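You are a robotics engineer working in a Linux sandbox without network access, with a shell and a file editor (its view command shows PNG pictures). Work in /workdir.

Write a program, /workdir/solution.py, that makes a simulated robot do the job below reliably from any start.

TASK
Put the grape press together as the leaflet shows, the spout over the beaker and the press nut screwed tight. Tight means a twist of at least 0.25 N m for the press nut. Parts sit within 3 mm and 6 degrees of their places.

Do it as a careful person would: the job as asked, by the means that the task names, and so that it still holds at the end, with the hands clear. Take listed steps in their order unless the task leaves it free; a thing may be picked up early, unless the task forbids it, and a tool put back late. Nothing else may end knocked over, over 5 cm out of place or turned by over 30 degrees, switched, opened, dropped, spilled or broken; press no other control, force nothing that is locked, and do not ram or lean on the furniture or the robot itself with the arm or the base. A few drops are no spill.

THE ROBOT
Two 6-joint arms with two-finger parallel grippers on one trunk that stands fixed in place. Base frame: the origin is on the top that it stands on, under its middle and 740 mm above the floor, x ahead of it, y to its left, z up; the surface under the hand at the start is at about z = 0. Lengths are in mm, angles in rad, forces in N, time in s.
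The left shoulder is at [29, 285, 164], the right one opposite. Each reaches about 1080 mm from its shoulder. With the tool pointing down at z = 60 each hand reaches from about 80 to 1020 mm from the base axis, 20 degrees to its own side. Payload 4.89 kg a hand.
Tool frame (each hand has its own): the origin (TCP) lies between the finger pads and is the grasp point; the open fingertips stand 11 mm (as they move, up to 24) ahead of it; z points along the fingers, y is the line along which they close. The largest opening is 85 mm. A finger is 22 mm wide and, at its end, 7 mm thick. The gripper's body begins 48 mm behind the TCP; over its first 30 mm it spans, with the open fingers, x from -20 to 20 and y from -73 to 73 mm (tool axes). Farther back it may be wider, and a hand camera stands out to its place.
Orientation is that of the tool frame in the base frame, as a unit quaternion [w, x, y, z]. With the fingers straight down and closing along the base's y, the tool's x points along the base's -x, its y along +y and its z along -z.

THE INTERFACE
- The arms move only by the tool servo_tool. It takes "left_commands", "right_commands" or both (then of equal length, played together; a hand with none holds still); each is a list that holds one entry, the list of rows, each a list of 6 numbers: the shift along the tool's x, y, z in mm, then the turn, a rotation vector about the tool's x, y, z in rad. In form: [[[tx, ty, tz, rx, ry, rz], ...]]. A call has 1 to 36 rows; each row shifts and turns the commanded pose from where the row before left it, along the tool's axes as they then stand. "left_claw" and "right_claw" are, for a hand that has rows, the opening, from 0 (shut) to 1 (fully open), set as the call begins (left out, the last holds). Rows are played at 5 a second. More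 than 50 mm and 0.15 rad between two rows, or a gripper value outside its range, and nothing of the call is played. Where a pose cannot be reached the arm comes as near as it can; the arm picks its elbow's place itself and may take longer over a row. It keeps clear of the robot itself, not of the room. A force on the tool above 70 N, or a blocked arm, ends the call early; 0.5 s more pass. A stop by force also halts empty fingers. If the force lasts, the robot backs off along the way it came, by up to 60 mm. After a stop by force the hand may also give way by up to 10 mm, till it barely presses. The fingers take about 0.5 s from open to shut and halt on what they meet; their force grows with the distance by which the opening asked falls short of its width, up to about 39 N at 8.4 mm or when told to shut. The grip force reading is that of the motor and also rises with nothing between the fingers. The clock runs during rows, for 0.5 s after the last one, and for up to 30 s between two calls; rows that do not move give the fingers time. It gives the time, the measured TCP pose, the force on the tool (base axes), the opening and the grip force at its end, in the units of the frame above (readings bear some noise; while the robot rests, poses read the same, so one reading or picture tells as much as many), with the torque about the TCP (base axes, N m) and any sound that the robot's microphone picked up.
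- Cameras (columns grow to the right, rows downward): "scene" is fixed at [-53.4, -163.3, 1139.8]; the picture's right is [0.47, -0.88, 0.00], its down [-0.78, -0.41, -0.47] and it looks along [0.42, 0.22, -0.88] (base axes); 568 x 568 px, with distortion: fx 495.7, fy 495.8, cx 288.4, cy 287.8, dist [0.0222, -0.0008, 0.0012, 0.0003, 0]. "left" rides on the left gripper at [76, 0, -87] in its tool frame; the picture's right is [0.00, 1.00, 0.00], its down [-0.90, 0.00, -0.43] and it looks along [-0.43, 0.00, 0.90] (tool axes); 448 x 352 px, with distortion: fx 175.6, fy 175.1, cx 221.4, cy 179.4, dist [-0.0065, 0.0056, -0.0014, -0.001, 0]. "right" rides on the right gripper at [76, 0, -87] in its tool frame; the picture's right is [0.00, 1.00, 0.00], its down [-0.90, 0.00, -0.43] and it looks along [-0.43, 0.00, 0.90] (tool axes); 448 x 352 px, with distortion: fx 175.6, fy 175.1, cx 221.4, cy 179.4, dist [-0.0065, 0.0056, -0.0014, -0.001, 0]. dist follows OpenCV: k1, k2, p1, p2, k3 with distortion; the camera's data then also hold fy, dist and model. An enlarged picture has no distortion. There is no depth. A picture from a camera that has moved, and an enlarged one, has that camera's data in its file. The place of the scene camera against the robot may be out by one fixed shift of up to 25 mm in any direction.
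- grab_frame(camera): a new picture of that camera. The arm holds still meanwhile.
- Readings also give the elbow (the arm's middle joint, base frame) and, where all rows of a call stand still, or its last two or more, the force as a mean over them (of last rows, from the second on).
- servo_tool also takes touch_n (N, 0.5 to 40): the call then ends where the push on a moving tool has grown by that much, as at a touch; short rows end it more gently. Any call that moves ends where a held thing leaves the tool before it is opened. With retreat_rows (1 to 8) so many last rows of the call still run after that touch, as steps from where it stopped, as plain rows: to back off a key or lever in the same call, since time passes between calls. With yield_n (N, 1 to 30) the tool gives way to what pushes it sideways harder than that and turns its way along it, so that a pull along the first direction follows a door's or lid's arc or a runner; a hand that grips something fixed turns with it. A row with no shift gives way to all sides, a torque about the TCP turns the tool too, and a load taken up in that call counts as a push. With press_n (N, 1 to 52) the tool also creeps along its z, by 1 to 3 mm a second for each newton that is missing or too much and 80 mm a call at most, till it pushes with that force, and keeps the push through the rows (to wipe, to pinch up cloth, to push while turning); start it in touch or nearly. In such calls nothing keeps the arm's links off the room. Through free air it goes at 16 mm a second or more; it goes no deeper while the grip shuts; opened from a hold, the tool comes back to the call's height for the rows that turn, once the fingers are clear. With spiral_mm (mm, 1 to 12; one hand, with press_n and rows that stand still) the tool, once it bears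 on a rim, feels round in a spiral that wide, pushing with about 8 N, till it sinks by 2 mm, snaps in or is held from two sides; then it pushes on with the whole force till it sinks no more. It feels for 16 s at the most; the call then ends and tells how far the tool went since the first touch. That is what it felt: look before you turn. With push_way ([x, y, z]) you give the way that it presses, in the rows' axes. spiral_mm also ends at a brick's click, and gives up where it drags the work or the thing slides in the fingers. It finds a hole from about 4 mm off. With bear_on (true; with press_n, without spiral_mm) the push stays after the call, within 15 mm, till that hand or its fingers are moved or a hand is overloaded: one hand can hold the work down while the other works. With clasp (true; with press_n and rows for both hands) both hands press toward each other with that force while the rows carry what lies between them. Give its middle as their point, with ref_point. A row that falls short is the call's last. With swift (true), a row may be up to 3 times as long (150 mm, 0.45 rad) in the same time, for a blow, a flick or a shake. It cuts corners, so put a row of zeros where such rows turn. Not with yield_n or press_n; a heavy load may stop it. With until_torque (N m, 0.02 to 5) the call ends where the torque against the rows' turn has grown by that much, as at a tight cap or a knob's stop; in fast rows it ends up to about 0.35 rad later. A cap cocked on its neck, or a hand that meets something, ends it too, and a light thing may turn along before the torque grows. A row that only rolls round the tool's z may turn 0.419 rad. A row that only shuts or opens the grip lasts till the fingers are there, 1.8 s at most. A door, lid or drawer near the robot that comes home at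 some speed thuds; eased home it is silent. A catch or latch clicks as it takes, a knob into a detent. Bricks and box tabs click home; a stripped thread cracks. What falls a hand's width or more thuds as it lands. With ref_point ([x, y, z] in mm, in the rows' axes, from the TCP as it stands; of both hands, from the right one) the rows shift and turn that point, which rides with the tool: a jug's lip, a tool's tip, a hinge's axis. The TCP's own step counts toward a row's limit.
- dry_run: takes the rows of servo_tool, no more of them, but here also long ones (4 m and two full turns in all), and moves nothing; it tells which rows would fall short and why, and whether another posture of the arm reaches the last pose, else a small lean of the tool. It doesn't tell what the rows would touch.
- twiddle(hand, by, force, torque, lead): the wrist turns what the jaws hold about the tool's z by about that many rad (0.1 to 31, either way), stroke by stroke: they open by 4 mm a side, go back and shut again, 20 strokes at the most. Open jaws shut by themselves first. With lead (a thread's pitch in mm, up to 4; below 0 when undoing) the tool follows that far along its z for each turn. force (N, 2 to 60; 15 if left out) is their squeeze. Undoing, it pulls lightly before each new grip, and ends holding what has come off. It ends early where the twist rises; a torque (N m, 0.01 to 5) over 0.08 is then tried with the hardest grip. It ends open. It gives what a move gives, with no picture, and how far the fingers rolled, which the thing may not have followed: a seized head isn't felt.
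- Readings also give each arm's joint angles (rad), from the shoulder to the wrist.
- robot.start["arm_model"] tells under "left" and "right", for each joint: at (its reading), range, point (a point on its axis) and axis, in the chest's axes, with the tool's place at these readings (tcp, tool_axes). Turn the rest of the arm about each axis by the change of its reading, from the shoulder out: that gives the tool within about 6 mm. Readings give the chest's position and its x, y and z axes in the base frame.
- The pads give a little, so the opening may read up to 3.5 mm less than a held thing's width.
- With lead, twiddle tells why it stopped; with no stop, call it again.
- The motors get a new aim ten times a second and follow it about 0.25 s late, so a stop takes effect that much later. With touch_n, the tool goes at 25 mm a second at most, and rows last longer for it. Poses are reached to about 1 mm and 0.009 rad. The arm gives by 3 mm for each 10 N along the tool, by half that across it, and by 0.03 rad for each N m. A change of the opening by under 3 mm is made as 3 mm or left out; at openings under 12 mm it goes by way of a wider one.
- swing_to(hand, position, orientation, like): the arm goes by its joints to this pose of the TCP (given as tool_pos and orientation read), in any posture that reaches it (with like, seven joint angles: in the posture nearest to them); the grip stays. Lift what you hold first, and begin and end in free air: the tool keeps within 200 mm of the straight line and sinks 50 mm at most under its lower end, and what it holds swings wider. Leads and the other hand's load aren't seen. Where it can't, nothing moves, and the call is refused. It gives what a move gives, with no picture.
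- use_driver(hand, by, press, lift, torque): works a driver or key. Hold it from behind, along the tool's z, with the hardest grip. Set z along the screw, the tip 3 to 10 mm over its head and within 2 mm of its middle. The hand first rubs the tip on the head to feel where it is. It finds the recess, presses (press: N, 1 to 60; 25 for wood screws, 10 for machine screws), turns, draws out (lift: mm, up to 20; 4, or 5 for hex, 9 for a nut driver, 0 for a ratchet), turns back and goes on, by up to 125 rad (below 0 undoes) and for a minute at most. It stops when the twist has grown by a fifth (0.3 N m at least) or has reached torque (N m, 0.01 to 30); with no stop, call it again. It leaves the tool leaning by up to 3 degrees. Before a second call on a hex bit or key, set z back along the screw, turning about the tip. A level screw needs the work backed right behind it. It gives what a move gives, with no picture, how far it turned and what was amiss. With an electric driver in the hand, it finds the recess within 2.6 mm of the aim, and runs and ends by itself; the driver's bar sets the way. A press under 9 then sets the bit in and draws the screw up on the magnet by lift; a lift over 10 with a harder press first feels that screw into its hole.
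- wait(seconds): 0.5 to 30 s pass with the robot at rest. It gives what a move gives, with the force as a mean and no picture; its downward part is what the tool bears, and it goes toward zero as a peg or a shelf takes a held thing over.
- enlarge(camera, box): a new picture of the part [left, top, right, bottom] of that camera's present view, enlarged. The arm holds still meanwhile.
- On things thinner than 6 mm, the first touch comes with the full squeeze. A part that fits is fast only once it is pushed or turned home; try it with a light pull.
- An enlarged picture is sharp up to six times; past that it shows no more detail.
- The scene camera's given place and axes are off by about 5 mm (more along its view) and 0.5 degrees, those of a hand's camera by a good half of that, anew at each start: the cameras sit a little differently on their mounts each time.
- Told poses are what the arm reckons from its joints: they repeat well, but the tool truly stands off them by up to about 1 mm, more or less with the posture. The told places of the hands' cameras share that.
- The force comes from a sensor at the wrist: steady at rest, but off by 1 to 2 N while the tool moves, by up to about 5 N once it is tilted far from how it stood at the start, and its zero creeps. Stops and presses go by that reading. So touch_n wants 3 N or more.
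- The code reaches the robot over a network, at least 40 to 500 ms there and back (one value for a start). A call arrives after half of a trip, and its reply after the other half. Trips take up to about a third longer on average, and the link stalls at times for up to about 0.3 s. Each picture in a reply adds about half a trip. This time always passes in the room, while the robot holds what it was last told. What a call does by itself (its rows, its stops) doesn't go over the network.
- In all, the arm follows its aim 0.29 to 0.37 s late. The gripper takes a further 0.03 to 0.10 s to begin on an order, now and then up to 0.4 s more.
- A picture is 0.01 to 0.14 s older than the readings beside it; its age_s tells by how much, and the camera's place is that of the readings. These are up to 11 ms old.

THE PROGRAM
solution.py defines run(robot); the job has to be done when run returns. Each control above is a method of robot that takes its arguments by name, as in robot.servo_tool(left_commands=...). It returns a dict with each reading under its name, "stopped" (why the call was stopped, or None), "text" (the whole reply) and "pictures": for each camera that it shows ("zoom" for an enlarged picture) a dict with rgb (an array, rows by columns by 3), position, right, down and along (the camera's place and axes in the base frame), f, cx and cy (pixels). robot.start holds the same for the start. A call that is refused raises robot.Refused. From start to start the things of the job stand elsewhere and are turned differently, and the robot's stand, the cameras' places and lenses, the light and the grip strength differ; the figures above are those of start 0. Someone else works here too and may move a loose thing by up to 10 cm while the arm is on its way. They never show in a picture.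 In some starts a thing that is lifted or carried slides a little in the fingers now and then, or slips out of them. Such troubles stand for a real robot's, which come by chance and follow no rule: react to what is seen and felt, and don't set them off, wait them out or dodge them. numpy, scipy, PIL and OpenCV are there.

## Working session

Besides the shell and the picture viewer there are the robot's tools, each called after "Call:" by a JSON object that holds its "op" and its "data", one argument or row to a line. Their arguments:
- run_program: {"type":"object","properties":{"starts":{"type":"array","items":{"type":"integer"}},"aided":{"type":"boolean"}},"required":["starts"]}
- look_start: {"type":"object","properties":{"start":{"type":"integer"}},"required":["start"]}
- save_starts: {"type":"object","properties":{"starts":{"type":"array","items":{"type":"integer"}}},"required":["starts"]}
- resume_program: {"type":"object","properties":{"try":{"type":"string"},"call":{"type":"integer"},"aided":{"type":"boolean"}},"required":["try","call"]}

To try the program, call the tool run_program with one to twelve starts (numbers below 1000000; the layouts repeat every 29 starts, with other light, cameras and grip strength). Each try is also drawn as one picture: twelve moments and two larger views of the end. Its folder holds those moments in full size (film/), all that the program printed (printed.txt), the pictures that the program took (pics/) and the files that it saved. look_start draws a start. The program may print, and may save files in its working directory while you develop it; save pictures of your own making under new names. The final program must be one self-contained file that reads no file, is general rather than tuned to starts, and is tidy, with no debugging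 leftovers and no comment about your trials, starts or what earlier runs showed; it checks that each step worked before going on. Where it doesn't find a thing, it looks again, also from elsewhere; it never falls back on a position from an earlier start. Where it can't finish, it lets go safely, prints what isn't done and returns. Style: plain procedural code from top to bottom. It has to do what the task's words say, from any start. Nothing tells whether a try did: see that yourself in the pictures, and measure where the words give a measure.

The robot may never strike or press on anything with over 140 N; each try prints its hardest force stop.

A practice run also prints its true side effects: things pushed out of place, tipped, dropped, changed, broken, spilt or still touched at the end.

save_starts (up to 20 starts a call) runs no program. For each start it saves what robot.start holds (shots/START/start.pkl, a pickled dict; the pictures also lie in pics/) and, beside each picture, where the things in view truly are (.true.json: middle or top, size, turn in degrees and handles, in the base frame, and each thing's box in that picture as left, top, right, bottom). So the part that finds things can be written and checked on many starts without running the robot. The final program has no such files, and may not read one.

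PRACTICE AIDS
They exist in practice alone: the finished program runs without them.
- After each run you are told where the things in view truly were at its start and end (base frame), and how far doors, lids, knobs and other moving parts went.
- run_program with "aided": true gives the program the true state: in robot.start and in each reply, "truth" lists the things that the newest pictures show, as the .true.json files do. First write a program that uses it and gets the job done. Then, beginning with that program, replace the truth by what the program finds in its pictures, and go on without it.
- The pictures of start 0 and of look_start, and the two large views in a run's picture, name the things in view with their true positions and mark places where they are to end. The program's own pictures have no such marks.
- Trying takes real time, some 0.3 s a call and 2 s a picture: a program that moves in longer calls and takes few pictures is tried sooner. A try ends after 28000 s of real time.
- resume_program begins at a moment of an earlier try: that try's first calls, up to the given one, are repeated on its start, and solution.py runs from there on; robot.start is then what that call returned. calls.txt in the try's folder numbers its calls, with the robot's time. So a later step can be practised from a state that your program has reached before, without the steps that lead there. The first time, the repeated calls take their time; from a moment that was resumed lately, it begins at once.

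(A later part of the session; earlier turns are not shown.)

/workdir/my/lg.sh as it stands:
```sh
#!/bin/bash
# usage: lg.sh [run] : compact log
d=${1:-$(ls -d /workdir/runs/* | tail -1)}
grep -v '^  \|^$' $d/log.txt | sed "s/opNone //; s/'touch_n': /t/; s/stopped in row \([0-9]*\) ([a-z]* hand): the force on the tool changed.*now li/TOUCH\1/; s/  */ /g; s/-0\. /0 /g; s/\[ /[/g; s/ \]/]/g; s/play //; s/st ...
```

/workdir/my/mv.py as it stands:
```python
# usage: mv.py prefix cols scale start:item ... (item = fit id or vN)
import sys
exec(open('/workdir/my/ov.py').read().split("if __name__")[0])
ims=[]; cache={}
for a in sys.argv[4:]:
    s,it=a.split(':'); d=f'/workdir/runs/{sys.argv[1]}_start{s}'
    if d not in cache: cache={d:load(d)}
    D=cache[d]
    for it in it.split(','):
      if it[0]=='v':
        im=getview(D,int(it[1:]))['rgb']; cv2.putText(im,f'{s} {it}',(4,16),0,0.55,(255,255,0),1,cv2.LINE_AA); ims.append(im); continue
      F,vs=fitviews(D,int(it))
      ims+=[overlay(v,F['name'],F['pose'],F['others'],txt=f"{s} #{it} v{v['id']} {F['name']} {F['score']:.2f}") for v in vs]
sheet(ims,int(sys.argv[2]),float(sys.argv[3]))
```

```bash
cd /workdir && f(){ my/lg.sh runs/033_start$1 | grep -v "settle\|stand v"; }; f 67 | grep wall; f 103 | grep -c . ; echo == 83; f 83 | grep -B6 -A26 "left the tool" | grep -v GOFAIL | cut -c1-180 | head -34; echo == 86; f 86 | sed -n '/STEP 7/,$p' | grep -v "stave v\[[0-9]*, [0-9]*\] s0.[0-9]* \[4[49]\|rack v\|bars v\|loose" | cut -c1-330 | head -22; python3 my/mv.py 033 3 0.8 103:v149,120,121,124,v151
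```

```text
[47 t67] wall 631.0 rack [428.1 -257.7 13.5] rv[0.1 0. 94.9]
300
== 83
[161 t259] fit#25 strainer v[42, 44] s0.85 [389.4 -30.3 82.8] tilt0.1 d[0.4 0.4 0.3] rv[0. 0.1 0]
[161 t259] === STEP 4 stave 0
[163 t259] plan right stave c2.8 dry2 cpu0.2 at[494.4 -422.6 126.4] z[0 0. -1.] roll1.3 strain0.0 put[338.5 -30.5 191.6] z[0 0 -1.] roll-0.9
[166 t268] fit#26 stave v[45] s0.83 [495.1 -421.6 13.5] tilt0.2 d[0.9 -1.1 0.1] rv[-0.2 -0.1 0]
[168 t272] right n6 {t5.0} -> [495.1 -422. 126.6] F[-0.2 0.3 0.3] w20.4 g0.0 
[169 t273] right n1 op0.0 {} -> [495.1 -422. 126.7] F[-0.2 0.4 0.8] w8.8 g35.8 
[172 t281] right n24 {} -> [389.9 -180.5 307.1] F[-0.2 0.3 0.1] w0.0 g27.3 stopped in row 15 (right hand): the held thing left the tool; the commanded pose is now the measured one 
[172 t281] PRINT stave: the right hand was stopped in row 15 (right hand): the held thing left the tool; the commanded pose is now the measured one
[172 t281] RECOVER right stave load 0.0 [389.9 -180.5 307.1] from [495.1 -421.6 13.5]
[173 t282] right n1 op0.0 {} -> [389.8 -180.5 307.3] F[0. 0.1 0.] w0.0 g27.0 
[174 t284] right n1 op5.0 {} -> [389.8 -180.5 307.3] F[-0.2 -0.1 0.1] w6.0 g0.1 
[182 t292] fit#28 stave v[46, 48] s0.17 [337.6 -29.9 77.4] tilt2.3 d[-0.6 -0.8 -1.1] rv[-1.7 1.4 2.4]
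[184 t296] fit#29 rack v[49] s0.70 [466.3 -309.8 13.2] tilt0.4 d[-25.2 -8.5 -0.8] rv[0.4 -0.2 3.1]
[184 t296] fit#30 bars v[49] s0.65 [466.2 -309.2 13.6] tilt0.2 d[-24.6 -8.4 -0.4] rv[0.2 -0.1 3.2]
[190 t303] fit#31 stave v[50, 51] s0.28 [491.6 -424.8 12.6] tilt0.3 d[-3. 2.5 0.] rv[-0.4 -0.1 -0.1]
[190 t303] fit#32 stave v[50, 51] s0.62 [494.1 -365.6 12.9] tilt0.4 d[0.2 -0.1 0.1] rv[0 0. -0.]
[190 t303] fit#33 stave v[50, 51] s0.49 [494.1 -309.9 13.2] tilt0.5 d[-0.2 -0.2 0.2] rv[0.1 0 0.]
[190 t303] fit#34 stave v[50, 51] s0.49 [494.6 -254. 13.3] tilt0.3 d[-0.2 -0.9 0.1] rv[-0.1 0. 0]
[190 t303] fit#35 stave v[50, 51] s0.60 [494.7 -197.4 13.6] tilt0.2 d[0.4 -1.1 0.2] rv[-0.3 0. 0.1]
[190 t303] fit#36 stave v[50, 51] s0.62 [439.5 -421.7 13.2] tilt0.2 d[0.2 -0.4 0.2] rv[-0.3 0 0]
[190 t303] fit#37 stave v[50, 51] s0.58 [439.6 -365.6 13.3] tilt0.2 d[0.3 -0.7 0.1] rv[-0.3 0. 0]
[190 t303] fit#38 stave v[50, 51] s0.70 [439.6 -309.5 13.6] tilt0.2 d[0.3 -0.8 0.2] rv[-0.3 0 0.1]
[190 t303] fit#39 stave v[50, 51] s0.69 [439.4 -254. 13.6] tilt0.3 d[-0.1 -0.7 0.1] rv[-0.2 0 0.1]
[190 t303] fit#40 stave v[50, 51] s0.00 [438.7 -193.8 13.8] tilt0.5 d[4.1 -0.1 0.1] rv[0.1 0. 0.1]
[192 t303] plan right stave c2.8 dry2 cpu0.2 at[494.8 -365.9 125.9] z[0 0. -1.] roll1.4 strain0.0 put[338.5 -30.5 191.6] z[0 0 -1.] roll-0.9
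[195 t312] fit#41 stave v[52] s0.80 [494.9 -366.2 13.2] tilt0.1 d[-0.6 -0.8 0.3] rv[-0.2 0.2 0]
[199 t319] right n6 {t5.0} -> [495.7 -366.2 126.5] F[0.3 0.1 0.2] w20.4 g0.1 
[200 t320] right n1 op0.0 {} -> [495.3 -366.3 126.4] F[-0.1 0.1 -0.1] w8.8 g36.3 
[205 t332] fit#42 stave inhand v[53] s0.90 [0.4 -0.4 113.3] tilt179.6 d[0.4 0.4 -0.3] rv[0.2 -0.3 0.]
[206 t332] fit#44 pan v[53] s0.70 [391.2 -30.4 73.7] tilt0.9 d[-0.6 0.2 -0.1] rv[0 0 0.4]
[209 t340] right n12 {t5.0} -> [338.7 -30.7 191.3] F[-0.3 0. 0.9] w8.8 g35.6 TOUCH12
[210 t341] right n1 op13.8 {} -> [338.7 -30.7 191.2] F[0. 0.3 0.2] w14.0 g0.1 
[218 t349] fit#46 stave v[55, 57] s0.68 [337.8 -30.5 78.9] tilt0.2 d[-0.1 -0.6 0.3] rv[-0.1 0.1 0.4]
[218 t349] === STEP 5 stave 1
== 86
[245 t323] === STEP 7 stave 3
[247 t323] plan right stave c3.1 dry2 cpu0.2 at[494.2 -104.5 126.7] z[0 0 -1.] roll-1.2 strain0.0 put[217.5 167.4 191.5] z[0. 0 -1.] roll0.8
[250 t331] fit#43 stave v[62] s0.85 [495.2 -103.4 13.6] tilt0.2 d[1.3 -1.4 -0.1] rv[-0.2 -0.2 0.1]
[254 t336] right n6 {t5.0} -> [495.2 -103.2 126.7] F[0.5 -0.4 0.6] w19.6 g0.0 
[255 t338] right n1 op0.0 {} -> [495.2 -103.2 126.7] F[0.3 -0.5 0.9] w8.8 g24.8 
[258 t345] right n17 {} -> [215.3 179.4 314.4] F[-0.3 -1. 0.3] w8.8 g25.0 ['right hand out of reach, approached as far as the arm can:row 16 (row 16: the arm would meet the other arm; short by 5.0 mm and 0.017 rad)']
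[259 t346] right n4 {} -> [215.3 180.2 312.9] F[-0.6 -0.7 -0.2] w8.8 g24.7 ['right hand out of reach, approached as far as the arm can:row 1 (row 1: the arm would meet the other arm; short by 30.0 mm and 0.0 rad)']
[260 t347] GOFAIL from [215.3 179.4 314.4] rv[31.1 -177.2 0.2] via [array([212.6, 181.5, 219.5])] at [214.8 178.9 314.9] rv[31.1 -177.2 0.2] [1.1, 0.269, 0.0, 1.344, 1.609, 1.571, 0.752] time_s: 347.0 | left_tool_pos: [599.7, 340.5, 440.0] | left_orientation: [-0.002, -0.046, 0.999, -0.002] | left_wrist_force: [-0.2, 0.0, 0.3] |
[260 t347] PRINT stave: the right hand cannot reach that far
[260 t347] RECOVER right stave load 8.8 [214.8 178.9 314.9] from [495.2 -103.4 13.6]
[261 t348] right n1 op0.0 {} -> [214.8 179. 314.8] F[0. -1. 0.2] w8.8 g24.9 
[264 t354] fit#44 stave inhand v[63] s0.84 [1. 0.2 113.1] tilt179.6 d[-1. 0.2 -0.1] rv[0.1 0.4 0]
[266 t359] right n13 {t5.0} -> [496.6 -104.1 126.8] F[-0.7 -1.1 1.3] w8.8 g24.4 TOUCH13
[267 t361] right n1 op13.8 {} -> [496.6 -104.1 126.7] F[-0.8 -1.4 0.6] w13.9 g0.0 
[281 t373] fit#47 stave v[64, 66] s0.21 [218.3 167.5 77.4] tilt1.7 d[-0.8 0.1 -1.2] rv[1.1 -1.4 -0.2]
[289 t383] fit#51 stave v[68, 69] s0.17 [487.4 -214.8 13.9] tilt0.8 d[2. 5.8 0] rv[0.5 0.2 -0.1]
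[289 t383] fit#55 stave v[68, 69] s0.70 [439.3 -272.7 14.] tilt0.2 d[0.2 -1. -0.2] rv[-0.1 0.1 -0.1]
[289 t383] fit#56 stave v[68, 69] s0.61 [439.5 -216.7 14.] tilt0.2 d[0.2 -1.3 -0.1] rv[-0.3 0.1 0]
[289 t383] fit#57 stave v[68, 69] s0.69 [439.8 -160.7 14.1] tilt0.1 d[0.2 -1.8 0.] rv[-0.3 0. 0]
[289 t383] fit#58 stave v[68, 69] s0.65 [439.4 -104.8 14.] tilt0.2 d[0.1 -1.4 0.] rv[0. 0.1 0.]
[289 t383] fit#59 stave v[68, 69] s0.68 [439.5 -48.6 13.8] tilt0.1 d[0.2 -1.6 -0.1] rv[-0.1 -0.1 0]
[291 t383] plan right stave c3.1 dry2 cpu0.3 at[494.5 -104.8 126.8] z[0. 0 -1.] roll2.0 strain0.0 put[217.5 167.4 191.5] z[0. 0 -1.] roll0.8
```

View /workdir/my/v.png

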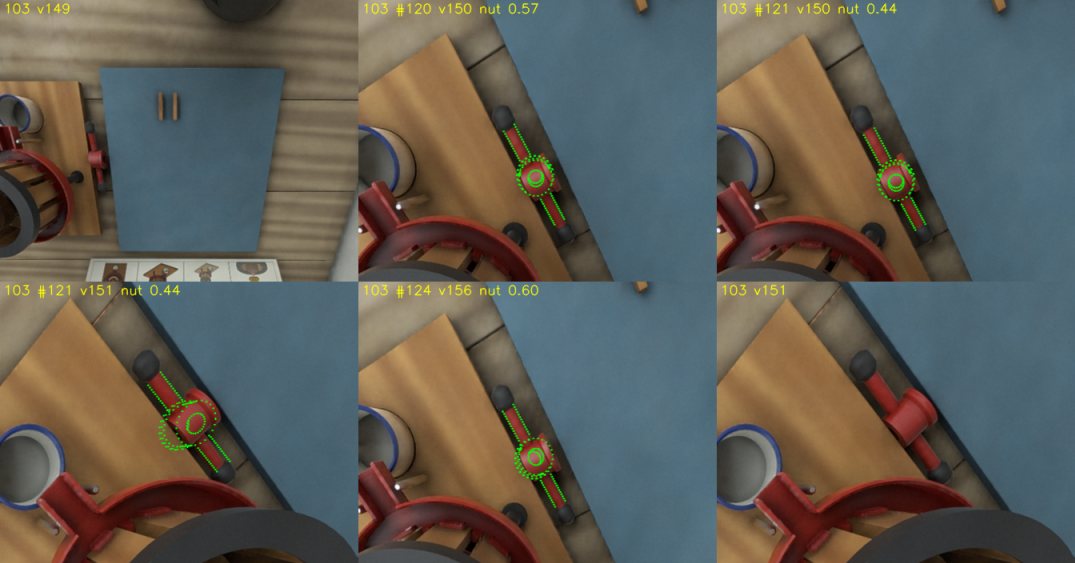

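```bash
cd /workdir && wc -l src/*.py && cat src/a_head.py src/b_motion.py
```

```text
  224 src/a_head.py
  249 src/b_motion.py
  392 src/c_vision.py
  253 src/d_look.py
  430 src/e_job.py
   89 src/z_dev.py
 1637 total
"""Puts the grape press together as its leaflet shows.

Order: beaker, juice pan, strainer disc, ten staves, top hoop, pressing plate,
two spacer blocks, thrust washer, press nut.

The hand cameras are first calibrated on the press stand. Each part is then found
by its colour, measured by fitting its edges, gripped, measured again in the
fingers, lowered until it is felt to sit, and checked in a new picture.

Lengths are in mm and angles in rad. Poses are 4 x 4 matrices in the base frame.
"""
import itertools

import cv2
import numpy as np
from scipy.spatial.transform import Rotation

# The hands.
HANDS = ("left", "right")
DOWN = np.diag([-1.0, 1.0, -1.0, 1.0])
CAMERA_PLACE = np.array([76.0, 0.0, -87.0])
CAMERA_AXES = np.array([[0.0, 1.0, 0.0], [-0.9028, 0.0, -0.43], [-0.43, 0.0, 0.9028]]).T
FULL_OPENING = 85.0
WRIST_LENGTH, WRIST_STEP, WRIST_OFFSET = 242.0, 100.0, 127.0
STILL = [0.0] * 6
PARK = (600.0, 340.0, 440.0)
VIEW_HEIGHT, HOVER = 295.0, 50.0
PALM_LIMIT = 179.0
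# The foot of each arm has a collar of this radius and top, under which a flat part can lie.
COLLAR_RADIUS, COLLAR_TOP = 104.0, 80.0

# Beyond this x stand the leaflet and other things, which are taken to be this high.
WORK_DEPTH, UNKNOWN_TOP = 490.0, 235.0
# The y at which a wall is taken to stand until the table's edge has been seen.
NEAREST_WALL = 560.0

# The stand: its frame is on the table under the spindle, the beaker's recess at -x.
MAT_TOP, BOARD_TOP, PLATFORM_TOP, SPINDLE_TOP = 14.0, 19.0, 73.0, 225.0
BOARD_MIDDLE = (-40.25, 0.0, BOARD_TOP)
RECESS_X, RECESS_FLOOR = -125.5, 16.0
SOCKET_RADIUS, SOCKET_FLOOR = 52.2, 78.5
SOCKET_ANGLES = np.radians(np.arange(0, 360, 36))
STAVE_SIZE, CHAMFER = np.array([26.0, 9.0, 100.0]), 1.5
SPOUT = [(x, y, 20) for x in (86, 92, 98, 103) for y in (-7, 0, 7)]
NUT_BAR = [(x, 0, 18) for x in (-53, -40, -27, 27, 40, 53)]
RACK_TOP = 32.0
RACK_PLACES = [(x, y) for y in (-27.5, 27.5) for x in (-112.0, -56.0, 0.0, 56.0, 112.0)]

# Outlines (radius, height) of the round parts, each standing on its foot.
OUTLINES = {
    "beaker": [(0, 0), (26, 3), (26, 42.5), (23.6, 42.5), (23.6, 3.8), (0, 3.8)],
    "pan": [(6.5, 0), (77.2, 0), (78.1, 24.5), (74.7, 24.7), (75, 4), (13, 4.5), (13, 8.6), (6.5, 8.7)],
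    "strainer": [(6.7, 0), (42, 0), (42, 3), (12, 3), (12, 17), (6.7, 17)],
    "hoop": [(61.4, 0.5), (64, 0.5), (64, 18), (47.3, 18), (47.6, 16), (58, 15)],
    "plate": [(6.7, 0), (42, 1.5), (42, 13.8), (22, 13.8), (16, 14), (16, 54.8), (6.7, 54.9)],
    "block": [(6.7, 0), (24.9, 1.5), (24.9, 20.4), (23.5, 22), (6.7, 22)],
    "washer": [(6.7, 0), (20, 1), (20, 4.9), (6.7, 4.9)],
    "nut": [(6.3, 0), (16, 0), (16, 3.5), (14, 3.5), (14, 23.7), (6.3, 23.7)],
    "stand": [(0, 67), (60, 67), (60, 73), (6, 73), (6, 221), (4, 225), (0, 225)],
}

# Colours as log(red / green), log(blue / green) and log(green), each with its spread,
# taken from the mean of the mat's and the table's.
COLOURS = {
    "mat": ((-0.19, 0.16, -0.07), (0.08, 0.08, 0.6)),
    "table": ((0.19, -0.16, 0.07), (0.06, 0.07, 0.6)),
    "red": ((1.0, -0.07, -0.8), (0.35, 0.15, 0.7)),
    "brass": ((0.33, -0.82, 0.15), (0.13, 0.2, 0.7)),
    "iron": ((0.06, 0.04, -0.65), (0.08, 0.08, 0.3)),
    "steel": ((0.08, 0.0, 0.4), (0.07, 0.07, 0.6)),
    "enamel": ((0.06, -0.01, 0.0), (0.07, 0.07, 0.6)),
    "blue": ((-0.1, 0.5, -0.4), (0.13, 0.25, 0.6)),
    "oak": ((0.36, -0.39, 0.0), (0.08, 0.09, 0.5)),
    "birch": ((0.26, -0.35, 0.35), (0.06, 0.08, 0.3)),
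    "walnut": ((0.39, -0.19, -0.7), (0.1, 0.08, 0.35)),
    "hole": ((0.1, 0.0, -2.0), (0.4, 0.4, 0.7)),
}

# How each thing looks from above: the score of a plain sighting, the height that it is sought at, and
# rings (colour, inner radius, outer radius, height) that have that colour or, with "not", lack it.
LOOKS = {
    "stand": (0.1, 73, [("iron", 15, 52, 73), ("oak", 72, 90, 19)]),
    "beaker": (0.08, 58, [("enamel", 0, 19, 58), ("blue", 21, 28, 58), ("not enamel", 45, 60, 30)]),
    "pan": (0.45, 30, [("red", 15, 72, 30), ("not red", 88, 100, 30)]),
    "strainer": (0.45, 25, [("steel", 16, 38, 17), ("not steel", 48, 58, 17), ("not steel", 0, 5, 31)]),
    "hoop": (0.4, 30, [("iron", 50, 62, 30), ("not iron", 0, 38, 20), ("not iron", 74, 84, 20)]),
    "plate": (0.35, 30, [("birch", 26, 39, 28), ("not birch", 0, 15, 40), ("not birch", 50, 60, 20)]),
    "block": (0.06, 32, [("walnut", 9, 21, 32), ("hole", 0, 6, 32), ("not walnut", 36, 46, 25)]),
    "washer": (0.25, 25, [("brass", 9, 17, 25), ("not brass", 25, 32, 25)]),
    "nut": (0.2, 36, [("red", 8, 14, 36), ("not red", 24, 40, 30), ("not red", 0, 4, 36)]),
}
# The score of a plain sighting of a stave that lies flat.
PLAIN_STAVE = 0.07

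# Boxes, each given by two corners, that belong to a thing besides its outline.
BOXES = {
    "stand": [((-176, -95, BOARD_TOP), (95, 95, BOARD_TOP)), ((-91, -20, 94), (-85, 20, 94))],
    "pan": [((76, -12, 24), (106, 12, 24))],
    "nut": [((-62, -8, 8), (62, 8, 24))],
    "stave": [((-13, -4.5, 0), (13, 4.5, 100))],
    "bars": [((-135, y - 12, 18), (135, y + 12, 18)) for y in (-27.5, 27.5)],
}

# The grips that take a part to its seat: the point of the part that lies between the pads, its width there, how
# far the pads reach past that point, the tool's turns about the part's axis (in degrees) and the tool's leans.
AROUND, TENTHS, ENDS = range(0, 360, 15), range(0, 360, 36), (0, 180)
GRIPS = {
    "beaker": [((0, 0, 46), 52.0, 26.0, AROUND, (0.0, 0.3, -0.3, 0.6, -0.6, 1.1, -1.1))],
    "pan": [((0, y, 25), 3.3, 17.5, TENTHS, (0.0,)) for y in (78, -78)],
    "strainer": [((0, 0, 17), 24.0, 7.7, AROUND, (-0.7, 0.96))],
    "stave": [((0, 0, 100), 9.0, 11.0, ENDS, (0.0,))],
    "hoop": [((0, y, 18), 18.0, 11.0, AROUND, (0.5, 0.65, 0.8, -0.5)) for y in (55, -55)],
    "plate": [((0, 0, 55), 32.0, 12.0, AROUND, (0.0,))],
    "block": [((0, 0, 22), 50.0, 14.0, AROUND, (0.0, 0.25, -0.25, 0.45, -0.45))],
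    "washer": [((0, 0, 5), 40.0, 4.4, AROUND, (0.0,)),
               *[((-4 * way, 0, 5), 40.0, 3.0, AROUND, (0.3 * way, 0.55 * way)) for way in (1, -1)]],
    "nut": [((0, 0, 24), 30.0, 14.0, (0, 25, 155, 180, 205, 335), (0.0, 0.45, -0.45, 0.9, -0.9))],
}

# Grips that only serve to bring an awkwardly lying part to a better place.
STOPGAPS = {
    "strainer": [((0, 0, 17), 24.0, 9.0, AROUND, (0.0, 0.35, -0.35))],
    "stave": [((-4, 0, 80), 26.0, 0.0, (90, 270), (-0.7, -0.85, -1.0)), ((0, 0, 85), 9.0, 0.0, ENDS, (-0.4, -0.7, -1.0))],
    "hoop": [((0, y, 18), 18.0, 11.0, AROUND, (0.0, 0.25, -0.25, 1.0, -0.8)) for y in (55, -55)],
    "plate": [((0, 0, 55), 32.0, 16.0, AROUND, (0.4, -0.4, 0.8, -0.8))],
    "block": [((0, 0, 22), 50.0, 12.0, AROUND, (0.65, -0.65, 0.85, -0.85, 1.05, -1.05))],
    "washer": [((-4 * way, 0, 5), 40.0, 2.0, AROUND, (0.8 * way,)) for way in (1, -1)],
    "nut": [((x, 0, 21), 10.0, 11.0, ENDS, (0.0, 0.4, -0.4)) for x in (32, -32)],
}

# How much wider than a part the fingers come to it, and how much wider they leave it.
LEEWAY = {"beaker": (16, 10), "pan": (10, 9), "strainer": (14, 8), "stave": (11, 5), "hoop": (12, 7),
          "plate": (14, 6), "block": (14, 6), "washer": (14, 8), "nut": (14, 10)}

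# What it costs to bring the hand within these margins beside and above other things.
MARGINS = ((2, -2, 20.0), (6, 2, 2.0), (12, 6, 1.0), (20, 12, 0.5))
MAP_CORNER, MAP_SIZE, MAP_CELL = (-100.0, -800.0), (450, 800), 2.0

# The radius and the height of each part.
SIZES = {"beaker": (27, 47), "pan": (106, 26), "strainer": (42, 17), "stave": (14, 100), "hoop": (64, 18),
         "plate": (42, 55), "block": (25, 22), "washer": (20, 5), "nut": (62, 24)}

# The heights of the parts' feet on the stand; that of the nut is where its thread takes.
SEAT_HEIGHTS = {"pan": 73.5, "strainer": 82.5, "hoop": 164.0, "plate": 100.0, "block": 155.0, "washer": 199.0,
                "nut": 215.0}
NUT_TIGHT_HEIGHT, NUT_TWIST = 203.5, 0.45

STEPS = [("stand", 0), ("beaker", 0), ("pan", 0), ("strainer", 0), *[("stave", k) for k in range(10)], ("hoop", 0),
         ("plate", 0), ("block", 0), ("block", 1), ("washer", 0), ("nut", 0)]

STATE = {}


# ---------------------------------------------------------------- poses

def shift(x=0.0, y=0.0, z=0.0):
    pose = np.eye(4)
    pose[:3, 3] = x, y, z
    return pose


def turn(x=0.0, y=0.0, z=0.0):
    pose = np.eye(4)
    pose[:3, :3] = cv2.Rodrigues(np.array([x, y, z], float))[0]
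    return pose


def turned_about(pose, point, vector):
    return shift(*point) @ turn(*vector) @ shift(*-np.asarray(point)) @ pose


def turn_of(pose):
    return Rotation.from_matrix(pose[:3, :3]).as_rotvec()


def place_of(pose):
    return pose[:3, 3].copy()


def moved(pose, points):
    return np.asarray(points, float) @ pose[:3, :3].T + pose[:3, 3]


def inverse(pose):
    return np.linalg.inv(pose)


def length(vector):
    return float(np.linalg.norm(vector))


def unit(vector):
    return np.asarray(vector, float) / length(vector)


def heading_of(pose):
    return float(np.arctan2(pose[1, 0], pose[0, 0]))


def tilt_of(pose):
    return float(np.arccos(np.clip(pose[2, 2], -1, 1)))


def apart(pose, other):
    return length(place_of(pose) - place_of(other))


def angle_between(pose, other):
    return length(turn_of(inverse(pose) @ other))


def circle(radius, height, count):
    angles = (np.arange(count) + 0.5) * 2 * np.pi / count
    points = np.stack([radius * np.cos(angles), radius * np.sin(angles), np.full(count, float(height))], 1)
    return points, np.stack([-np.sin(angles), np.cos(angles), np.zeros(count)], 1)


def segment(start, end, spacing=4.0):
    start, end = np.array(start, float), np.array(end, float)
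    count = max(3, int(length(end - start) / spacing))
    points = start + np.outer((np.arange(count) + 0.5) / count, end - start)
    return points, np.tile((end - start) / length(end - start), (count, 1))


# ---------------------------------------------------------------- the arms

def tool_pose(hand):
    w, x, y, z = STATE["reply"][hand + "_orientation"]
    pose = shift(*STATE["reply"][hand + "_tool_pos"])
    pose[:3, :3] = Rotation.from_quat([x, y, z, w]).as_matrix()
    return pose


def opening_of(hand):
    return float(STATE["reply"][hand + "_gripper_width"])


def force_on(hand):
    return np.array(STATE["reply"][hand + "_wrist_force"], float)


def other_hand(hand):
    return "right" if hand == "left" else "left"


def side_of(hand):
    return 1.0 if hand == "left" else -1.0


def wrist_of(hand, place, pointing):
    """The middle of the wrist, the axis of its second joint, the end of the forearm and the arm's heading."""
    middle = place - WRIST_LENGTH * pointing
    offset = (middle - STATE["shoulder"][hand])[:2]
    heading = np.arctan2(offset[1], offset[0]) + side_of(hand) * np.arcsin(min(1.0, WRIST_OFFSET / length(offset)))
    across = np.array([-np.sin(heading), np.cos(heading), 0.0])
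    axis = unit(np.cross(pointing, across))
    return middle, axis, middle - WRIST_STEP * axis + side_of(hand) * WRIST_OFFSET * across, heading


def roll_of(hand, pose):
    """The angle of the last joint at this pose of the tool."""
    axis = wrist_of(hand, place_of(pose), pose[:3, 2])[1]
    return float(np.arctan2(-pose[:3, 0] @ np.cross(pose[:3, 2], axis), -pose[:3, 0] @ axis))


def tool_at(hand, place, pointing=(0.0, 0.0, -1.0), roll=0.0):
    pose, z = shift(*place), unit(pointing)
    axis = wrist_of(hand, place_of(pose), z)[1]
    x = -np.cos(roll) * axis - np.sin(roll) * np.cross(z, axis)
    pose[:3, :3] = np.stack([x, np.cross(z, x), z], 1)
    return pose


def strain(hand, pose):
    """0 where the arm is at ease; about 1 and more near its ends, folded up against itself or near the wall."""
    middle, _, forearm, heading = wrist_of(hand, place_of(pose), pose[:3, 2])
    span = forearm - STATE["shoulder"][hand]
    out = span[:2] @ [np.cos(heading), np.sin(heading)]
    leftmost = max(pose[1, 3] + 75, moved(pose, CAMERA_PLACE)[1] + 30, middle[1] + 65, forearm[1] + 65)
    return max(0.0, (230 - length(span)) / 60, (length(span) - 760) / 45, (110 - out) / 70,
               (abs(roll_of(hand, pose)) - 2.5) / 0.35, 1.5 + (leftmost - STATE["wall"]) / 50)


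def blend(hand, start, end, count):
    """So many poses in even steps after start up to end, the last joint keeping within its range."""
    first, last = (np.r_[place_of(pose), pose[:3, 2], roll_of(hand, pose)] for pose in (start, end))
    return [tool_at(hand, each[:3], each[3:6], each[6]) for each in np.linspace(first, last, count + 1)[1:]]


def rows_through(hand, poses, step, swing=0.13):
    """Rows that lead from where the tool is through these poses."""
    rows, here = [], tool_pose(hand)
    for there in poses:
        count = 1 + int(max(apart(here, there) / step, abs(roll_of(hand, there) - roll_of(hand, here)) / swing))
        while True:
            path = [here, *blend(hand, here, there, count)]
            steps = [inverse(before) @ after for before, after in zip(path, path[1:])]
            if max(length(turn_of(each)) for each in steps) <= 1.1 * swing or count > 200:
                break
            count += 1 + count // 8
        rows += [[float(value) for value in (*place_of(each), *turn_of(each))] for each in steps]
        here = there
    return rows


def play(hand, rows, opening=None, **options):
    """Plays rows; tells why they were stopped, or None."""
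    if opening is not None:
        options[hand + "_claw"] = float(np.clip(opening / FULL_OPENING, 0, 1))
    for first in range(0, len(rows), 36):
        STATE["reply"] = STATE["robot"].servo_tool(**{hand + "_commands": [rows[first:first + 36]]}, **options)
        if STATE["reply"]["stopped"]:
            break
    return STATE["reply"]["stopped"]


def go(hand, *poses, step=40.0, opening=None):
    """Moves through free air. Where the arm falls short, it goes back the way it came."""
    way = [tool_pose(hand), *poses]
    stopped = play(hand, rows_through(hand, poses, step) + [STILL], opening)
    if stopped:
        raise RuntimeError(f"the {hand} hand was {stopped}")
    corners = np.array([place_of(pose) for pose in way])
    away = np.linalg.norm(corners - place_of(tool_pose(hand)), axis=1)
    if away[-1] > 8:
        stretch = np.argmin(away[:-1] + away[1:] - np.linalg.norm(np.diff(corners, axis=0), axis=1))
        play(hand, rows_through(hand, way[stretch::-1], step))
        raise RuntimeError(f"the {hand} hand cannot reach that far")


def settle(hand, pose):
    """Moves to a pose close by, and corrects what is left over."""
    for _ in range(3):
        if apart(tool_pose(hand), pose) < 0.6 and angle_between(tool_pose(hand), pose) < 0.006:
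            break
        go(hand, pose, step=15.0)


def feel(hand, pose, step, force):
    """Moves slowly toward a pose; tells whether something was touched on the way."""
    return play(hand, rows_through(hand, [pose], step), touch_n=force) is not None


def set_opening(hand, opening):
    play(hand, [STILL], opening)


def in_reach(hand, poses):
    for step in (50.0, 80.0, 130.0, 200.0, 400.0):
        rows = rows_through(hand, poses, step, step / 400)
        if len(rows) <= 36:
            break
    try:
        reply = STATE["robot"].dry_run(**{hand + "_commands": [rows]})
    except STATE["robot"].Refused:
        return False
    return "short" not in reply["text"]


# ---------------------------------------------------------------- keeping clear

def box_points(low, high, spacing):
    spans = [np.linspace(a, b, 1 + int(np.ceil((b - a) / spacing))) for a, b in zip(low, high)]
    return np.stack(np.meshgrid(*spans), -1).reshape(-1, 3)


def revolved(outline, spacing):
    """Points that cover the surface of a round thing."""
    rings = [ring for a, b in zip(outline, outline[1:]) for ring in np.linspace(a, b, 2 + int(length(np.subtract(a, b)) / spacing))]
    return np.vstack([circle(radius, height, 1 + int(2 * np.pi * radius / spacing))[0] for radius, height in rings])


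BODIES = {name: np.vstack([box_points(*box, MAP_CELL) for box in BOXES.get(name, [])]
                          + ([revolved(OUTLINES[name], MAP_CELL)] if name in OUTLINES else []))
          for name in {**OUTLINES, **BOXES}}
BODIES["collar"] = revolved([(0, COLLAR_TOP), (COLLAR_RADIUS, COLLAR_TOP)], MAP_CELL)
WRIST_BALL = revolved([(0, -60), (42, -42), (60, 0)], 12.0)
GRIPPER_BODY = np.vstack([box_points((-20, -68, -80), (20, 68, -48), 10), box_points((-55, -17, -118), (-30, 17, -80), 10),
                          box_points((62, -24, -115), (97, 24, -82), 10), revolved([(40, -100), (40, -160)], 12.0)])


def fingertip(opening):
    """How far the fingertips stand ahead of the TCP."""
    return float(np.interp(opening, [0, 26, 38, 51, 68, 85], [24, 24, 23, 21, 17, 11]))


def finger_points(opening):
    half, tip = opening / 2, fingertip(opening)
    finger = np.vstack([box_points((-11, half, -20), (11, half + 13, tip - 6), 5),
                        box_points((-11, half, tip), (11, half + 7, tip), 4),
                        box_points((-19, half, -45), (19, min(73, half + 33), -22), 8)])
    return np.vstack([finger, finger * [1, -1, 1]])


def hand_points(hand, pose, held):
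    """Points that fill the wrist, the gripper and what it holds (fingers, load) at a pose of the tool."""
    middle, axis, forearm, _ = wrist_of(hand, place_of(pose), pose[:3, 2])
    wrist = [WRIST_BALL + centre for centre in (middle, middle - WRIST_STEP * axis, forearm)]
    return np.vstack([*wrist, moved(pose, GRIPPER_BODY) - [0, 0, 6], moved(pose, held)])


def fitted_parts(stand):
    """The stand at this pose and what is on it already, as (name, pose)."""
    return [("stand", stand)] + [(name, stand @ seat) for name, seat in STATE["fitted"]]


def loose_things(without=None):
    """The parts that lie about, the rack and the feet of the arms, as (name, pose), but for the part at this pose."""
    things = [(name, shift(z=6) @ pose) for _, name, pose in STATE["loose"]] + [("stave", pose) for pose in STATE["staves"]]
    things = [(name, pose) for name, pose in things if without is None or apart(pose, without) > 28]
    things += [("collar", shift(*shoulder[:2])) for shoulder in STATE["shoulder"].values()]
    return things + ([] if STATE["rack"] is None else [("bars", STATE["rack"])])


def cells(points):
    return tuple(np.clip((points[:, :2] - MAP_CORNER) / MAP_CELL, 0, np.subtract(MAP_SIZE, 1)).astype(int).T)


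def height_map(things):
    heights = np.full(MAP_SIZE, -100.0, np.float32)
    for name, pose in things:
        points = moved(pose, BODIES[name])
        np.maximum.at(heights, cells(points), points[:, 2].astype(np.float32))
    return heights


def widened(heights, margin):
    size = 1 + 2 * int(margin / MAP_CELL)
    return cv2.dilate(heights, cv2.getStructuringElement(cv2.MORPH_ELLIPSE, (size, size)))


def margin_maps(things, ground):
    """For each of MARGINS, the heights that the hand should stay above, with the cost of not doing so."""
    heights = height_map(things)
    return [(np.maximum(widened(heights, beside) + above, ground + above if above <= 2 else -100), cost)
            for beside, above, cost in MARGINS]


def route(hand, start, end, load=None):
    """Poses that lead over the things on the table; load is a held part's name and its pose in the tool frame."""
    known = hand in STATE["stand"]
    heights = height_map(fitted_parts(STATE["stand"][hand]) + loose_things() if known else [])
    heights = np.maximum(widened(heights, 30), 80 if known else 280)
    held = np.vstack([finger_points(FULL_OPENING), *([moved(load[1], BODIES[load[0]][::7])] if load else [])])
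    swing = abs(roll_of(hand, end) - roll_of(hand, start)) + length(end[:3, 2] - start[:3, 2])
    poses = [start, *blend(hand, start, end, 1 + int(max(length((end - start)[:2, 3]) / 20, 8 * swing)))]
    levels = []
    for pose in poses:
        points = hand_points(hand, pose, held)
        tops = np.maximum(heights[cells(points)], UNKNOWN_TOP * (points[:, 0] > WORK_DEPTH))
        sag = 0.15 * np.linalg.norm(points[:, :2] - pose[:2, 3], axis=1)
        levels.append(pose[2, 3] + (tops + 20 + sag - points[:, 2]).max())
    levels[0], levels[-1] = max(levels[0], start[2, 3]), max(levels[-1], end[2, 3])
    hull = []
    for index, level in enumerate(levels):
        while len(hull) > 1 and levels[hull[-1]] <= np.interp(hull[-1], [hull[-2], index], [levels[hull[-2]], level]) + 1:
            hull.pop()
        hull.append(index)
    return [shift(z=levels[index] - poses[index][2, 3]) @ poses[index] for index in hull] + [end]


def travel(hand, end, opening=None):
    """Goes up, across and down, with a halt before and after the way across."""
    poses = route(hand, tool_pose(hand), end, STATE["load"])
    for leg in (poses[:1], poses[1:-1], poses[-1:]):
        if len(leg) > 1 or apart(leg[0], tool_pose(hand)) > 4 or angle_between(leg[0], tool_pose(hand)) > 0.015:
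            go(hand, *leg, opening=opening)


def park(hand):
    place = (PARK[0], side_of(hand) * PARK[1], PARK[2])
    if apart(tool_pose(hand), shift(*place)) > 10:
        travel(hand, tool_at(hand, place), opening=FULL_OPENING)
```

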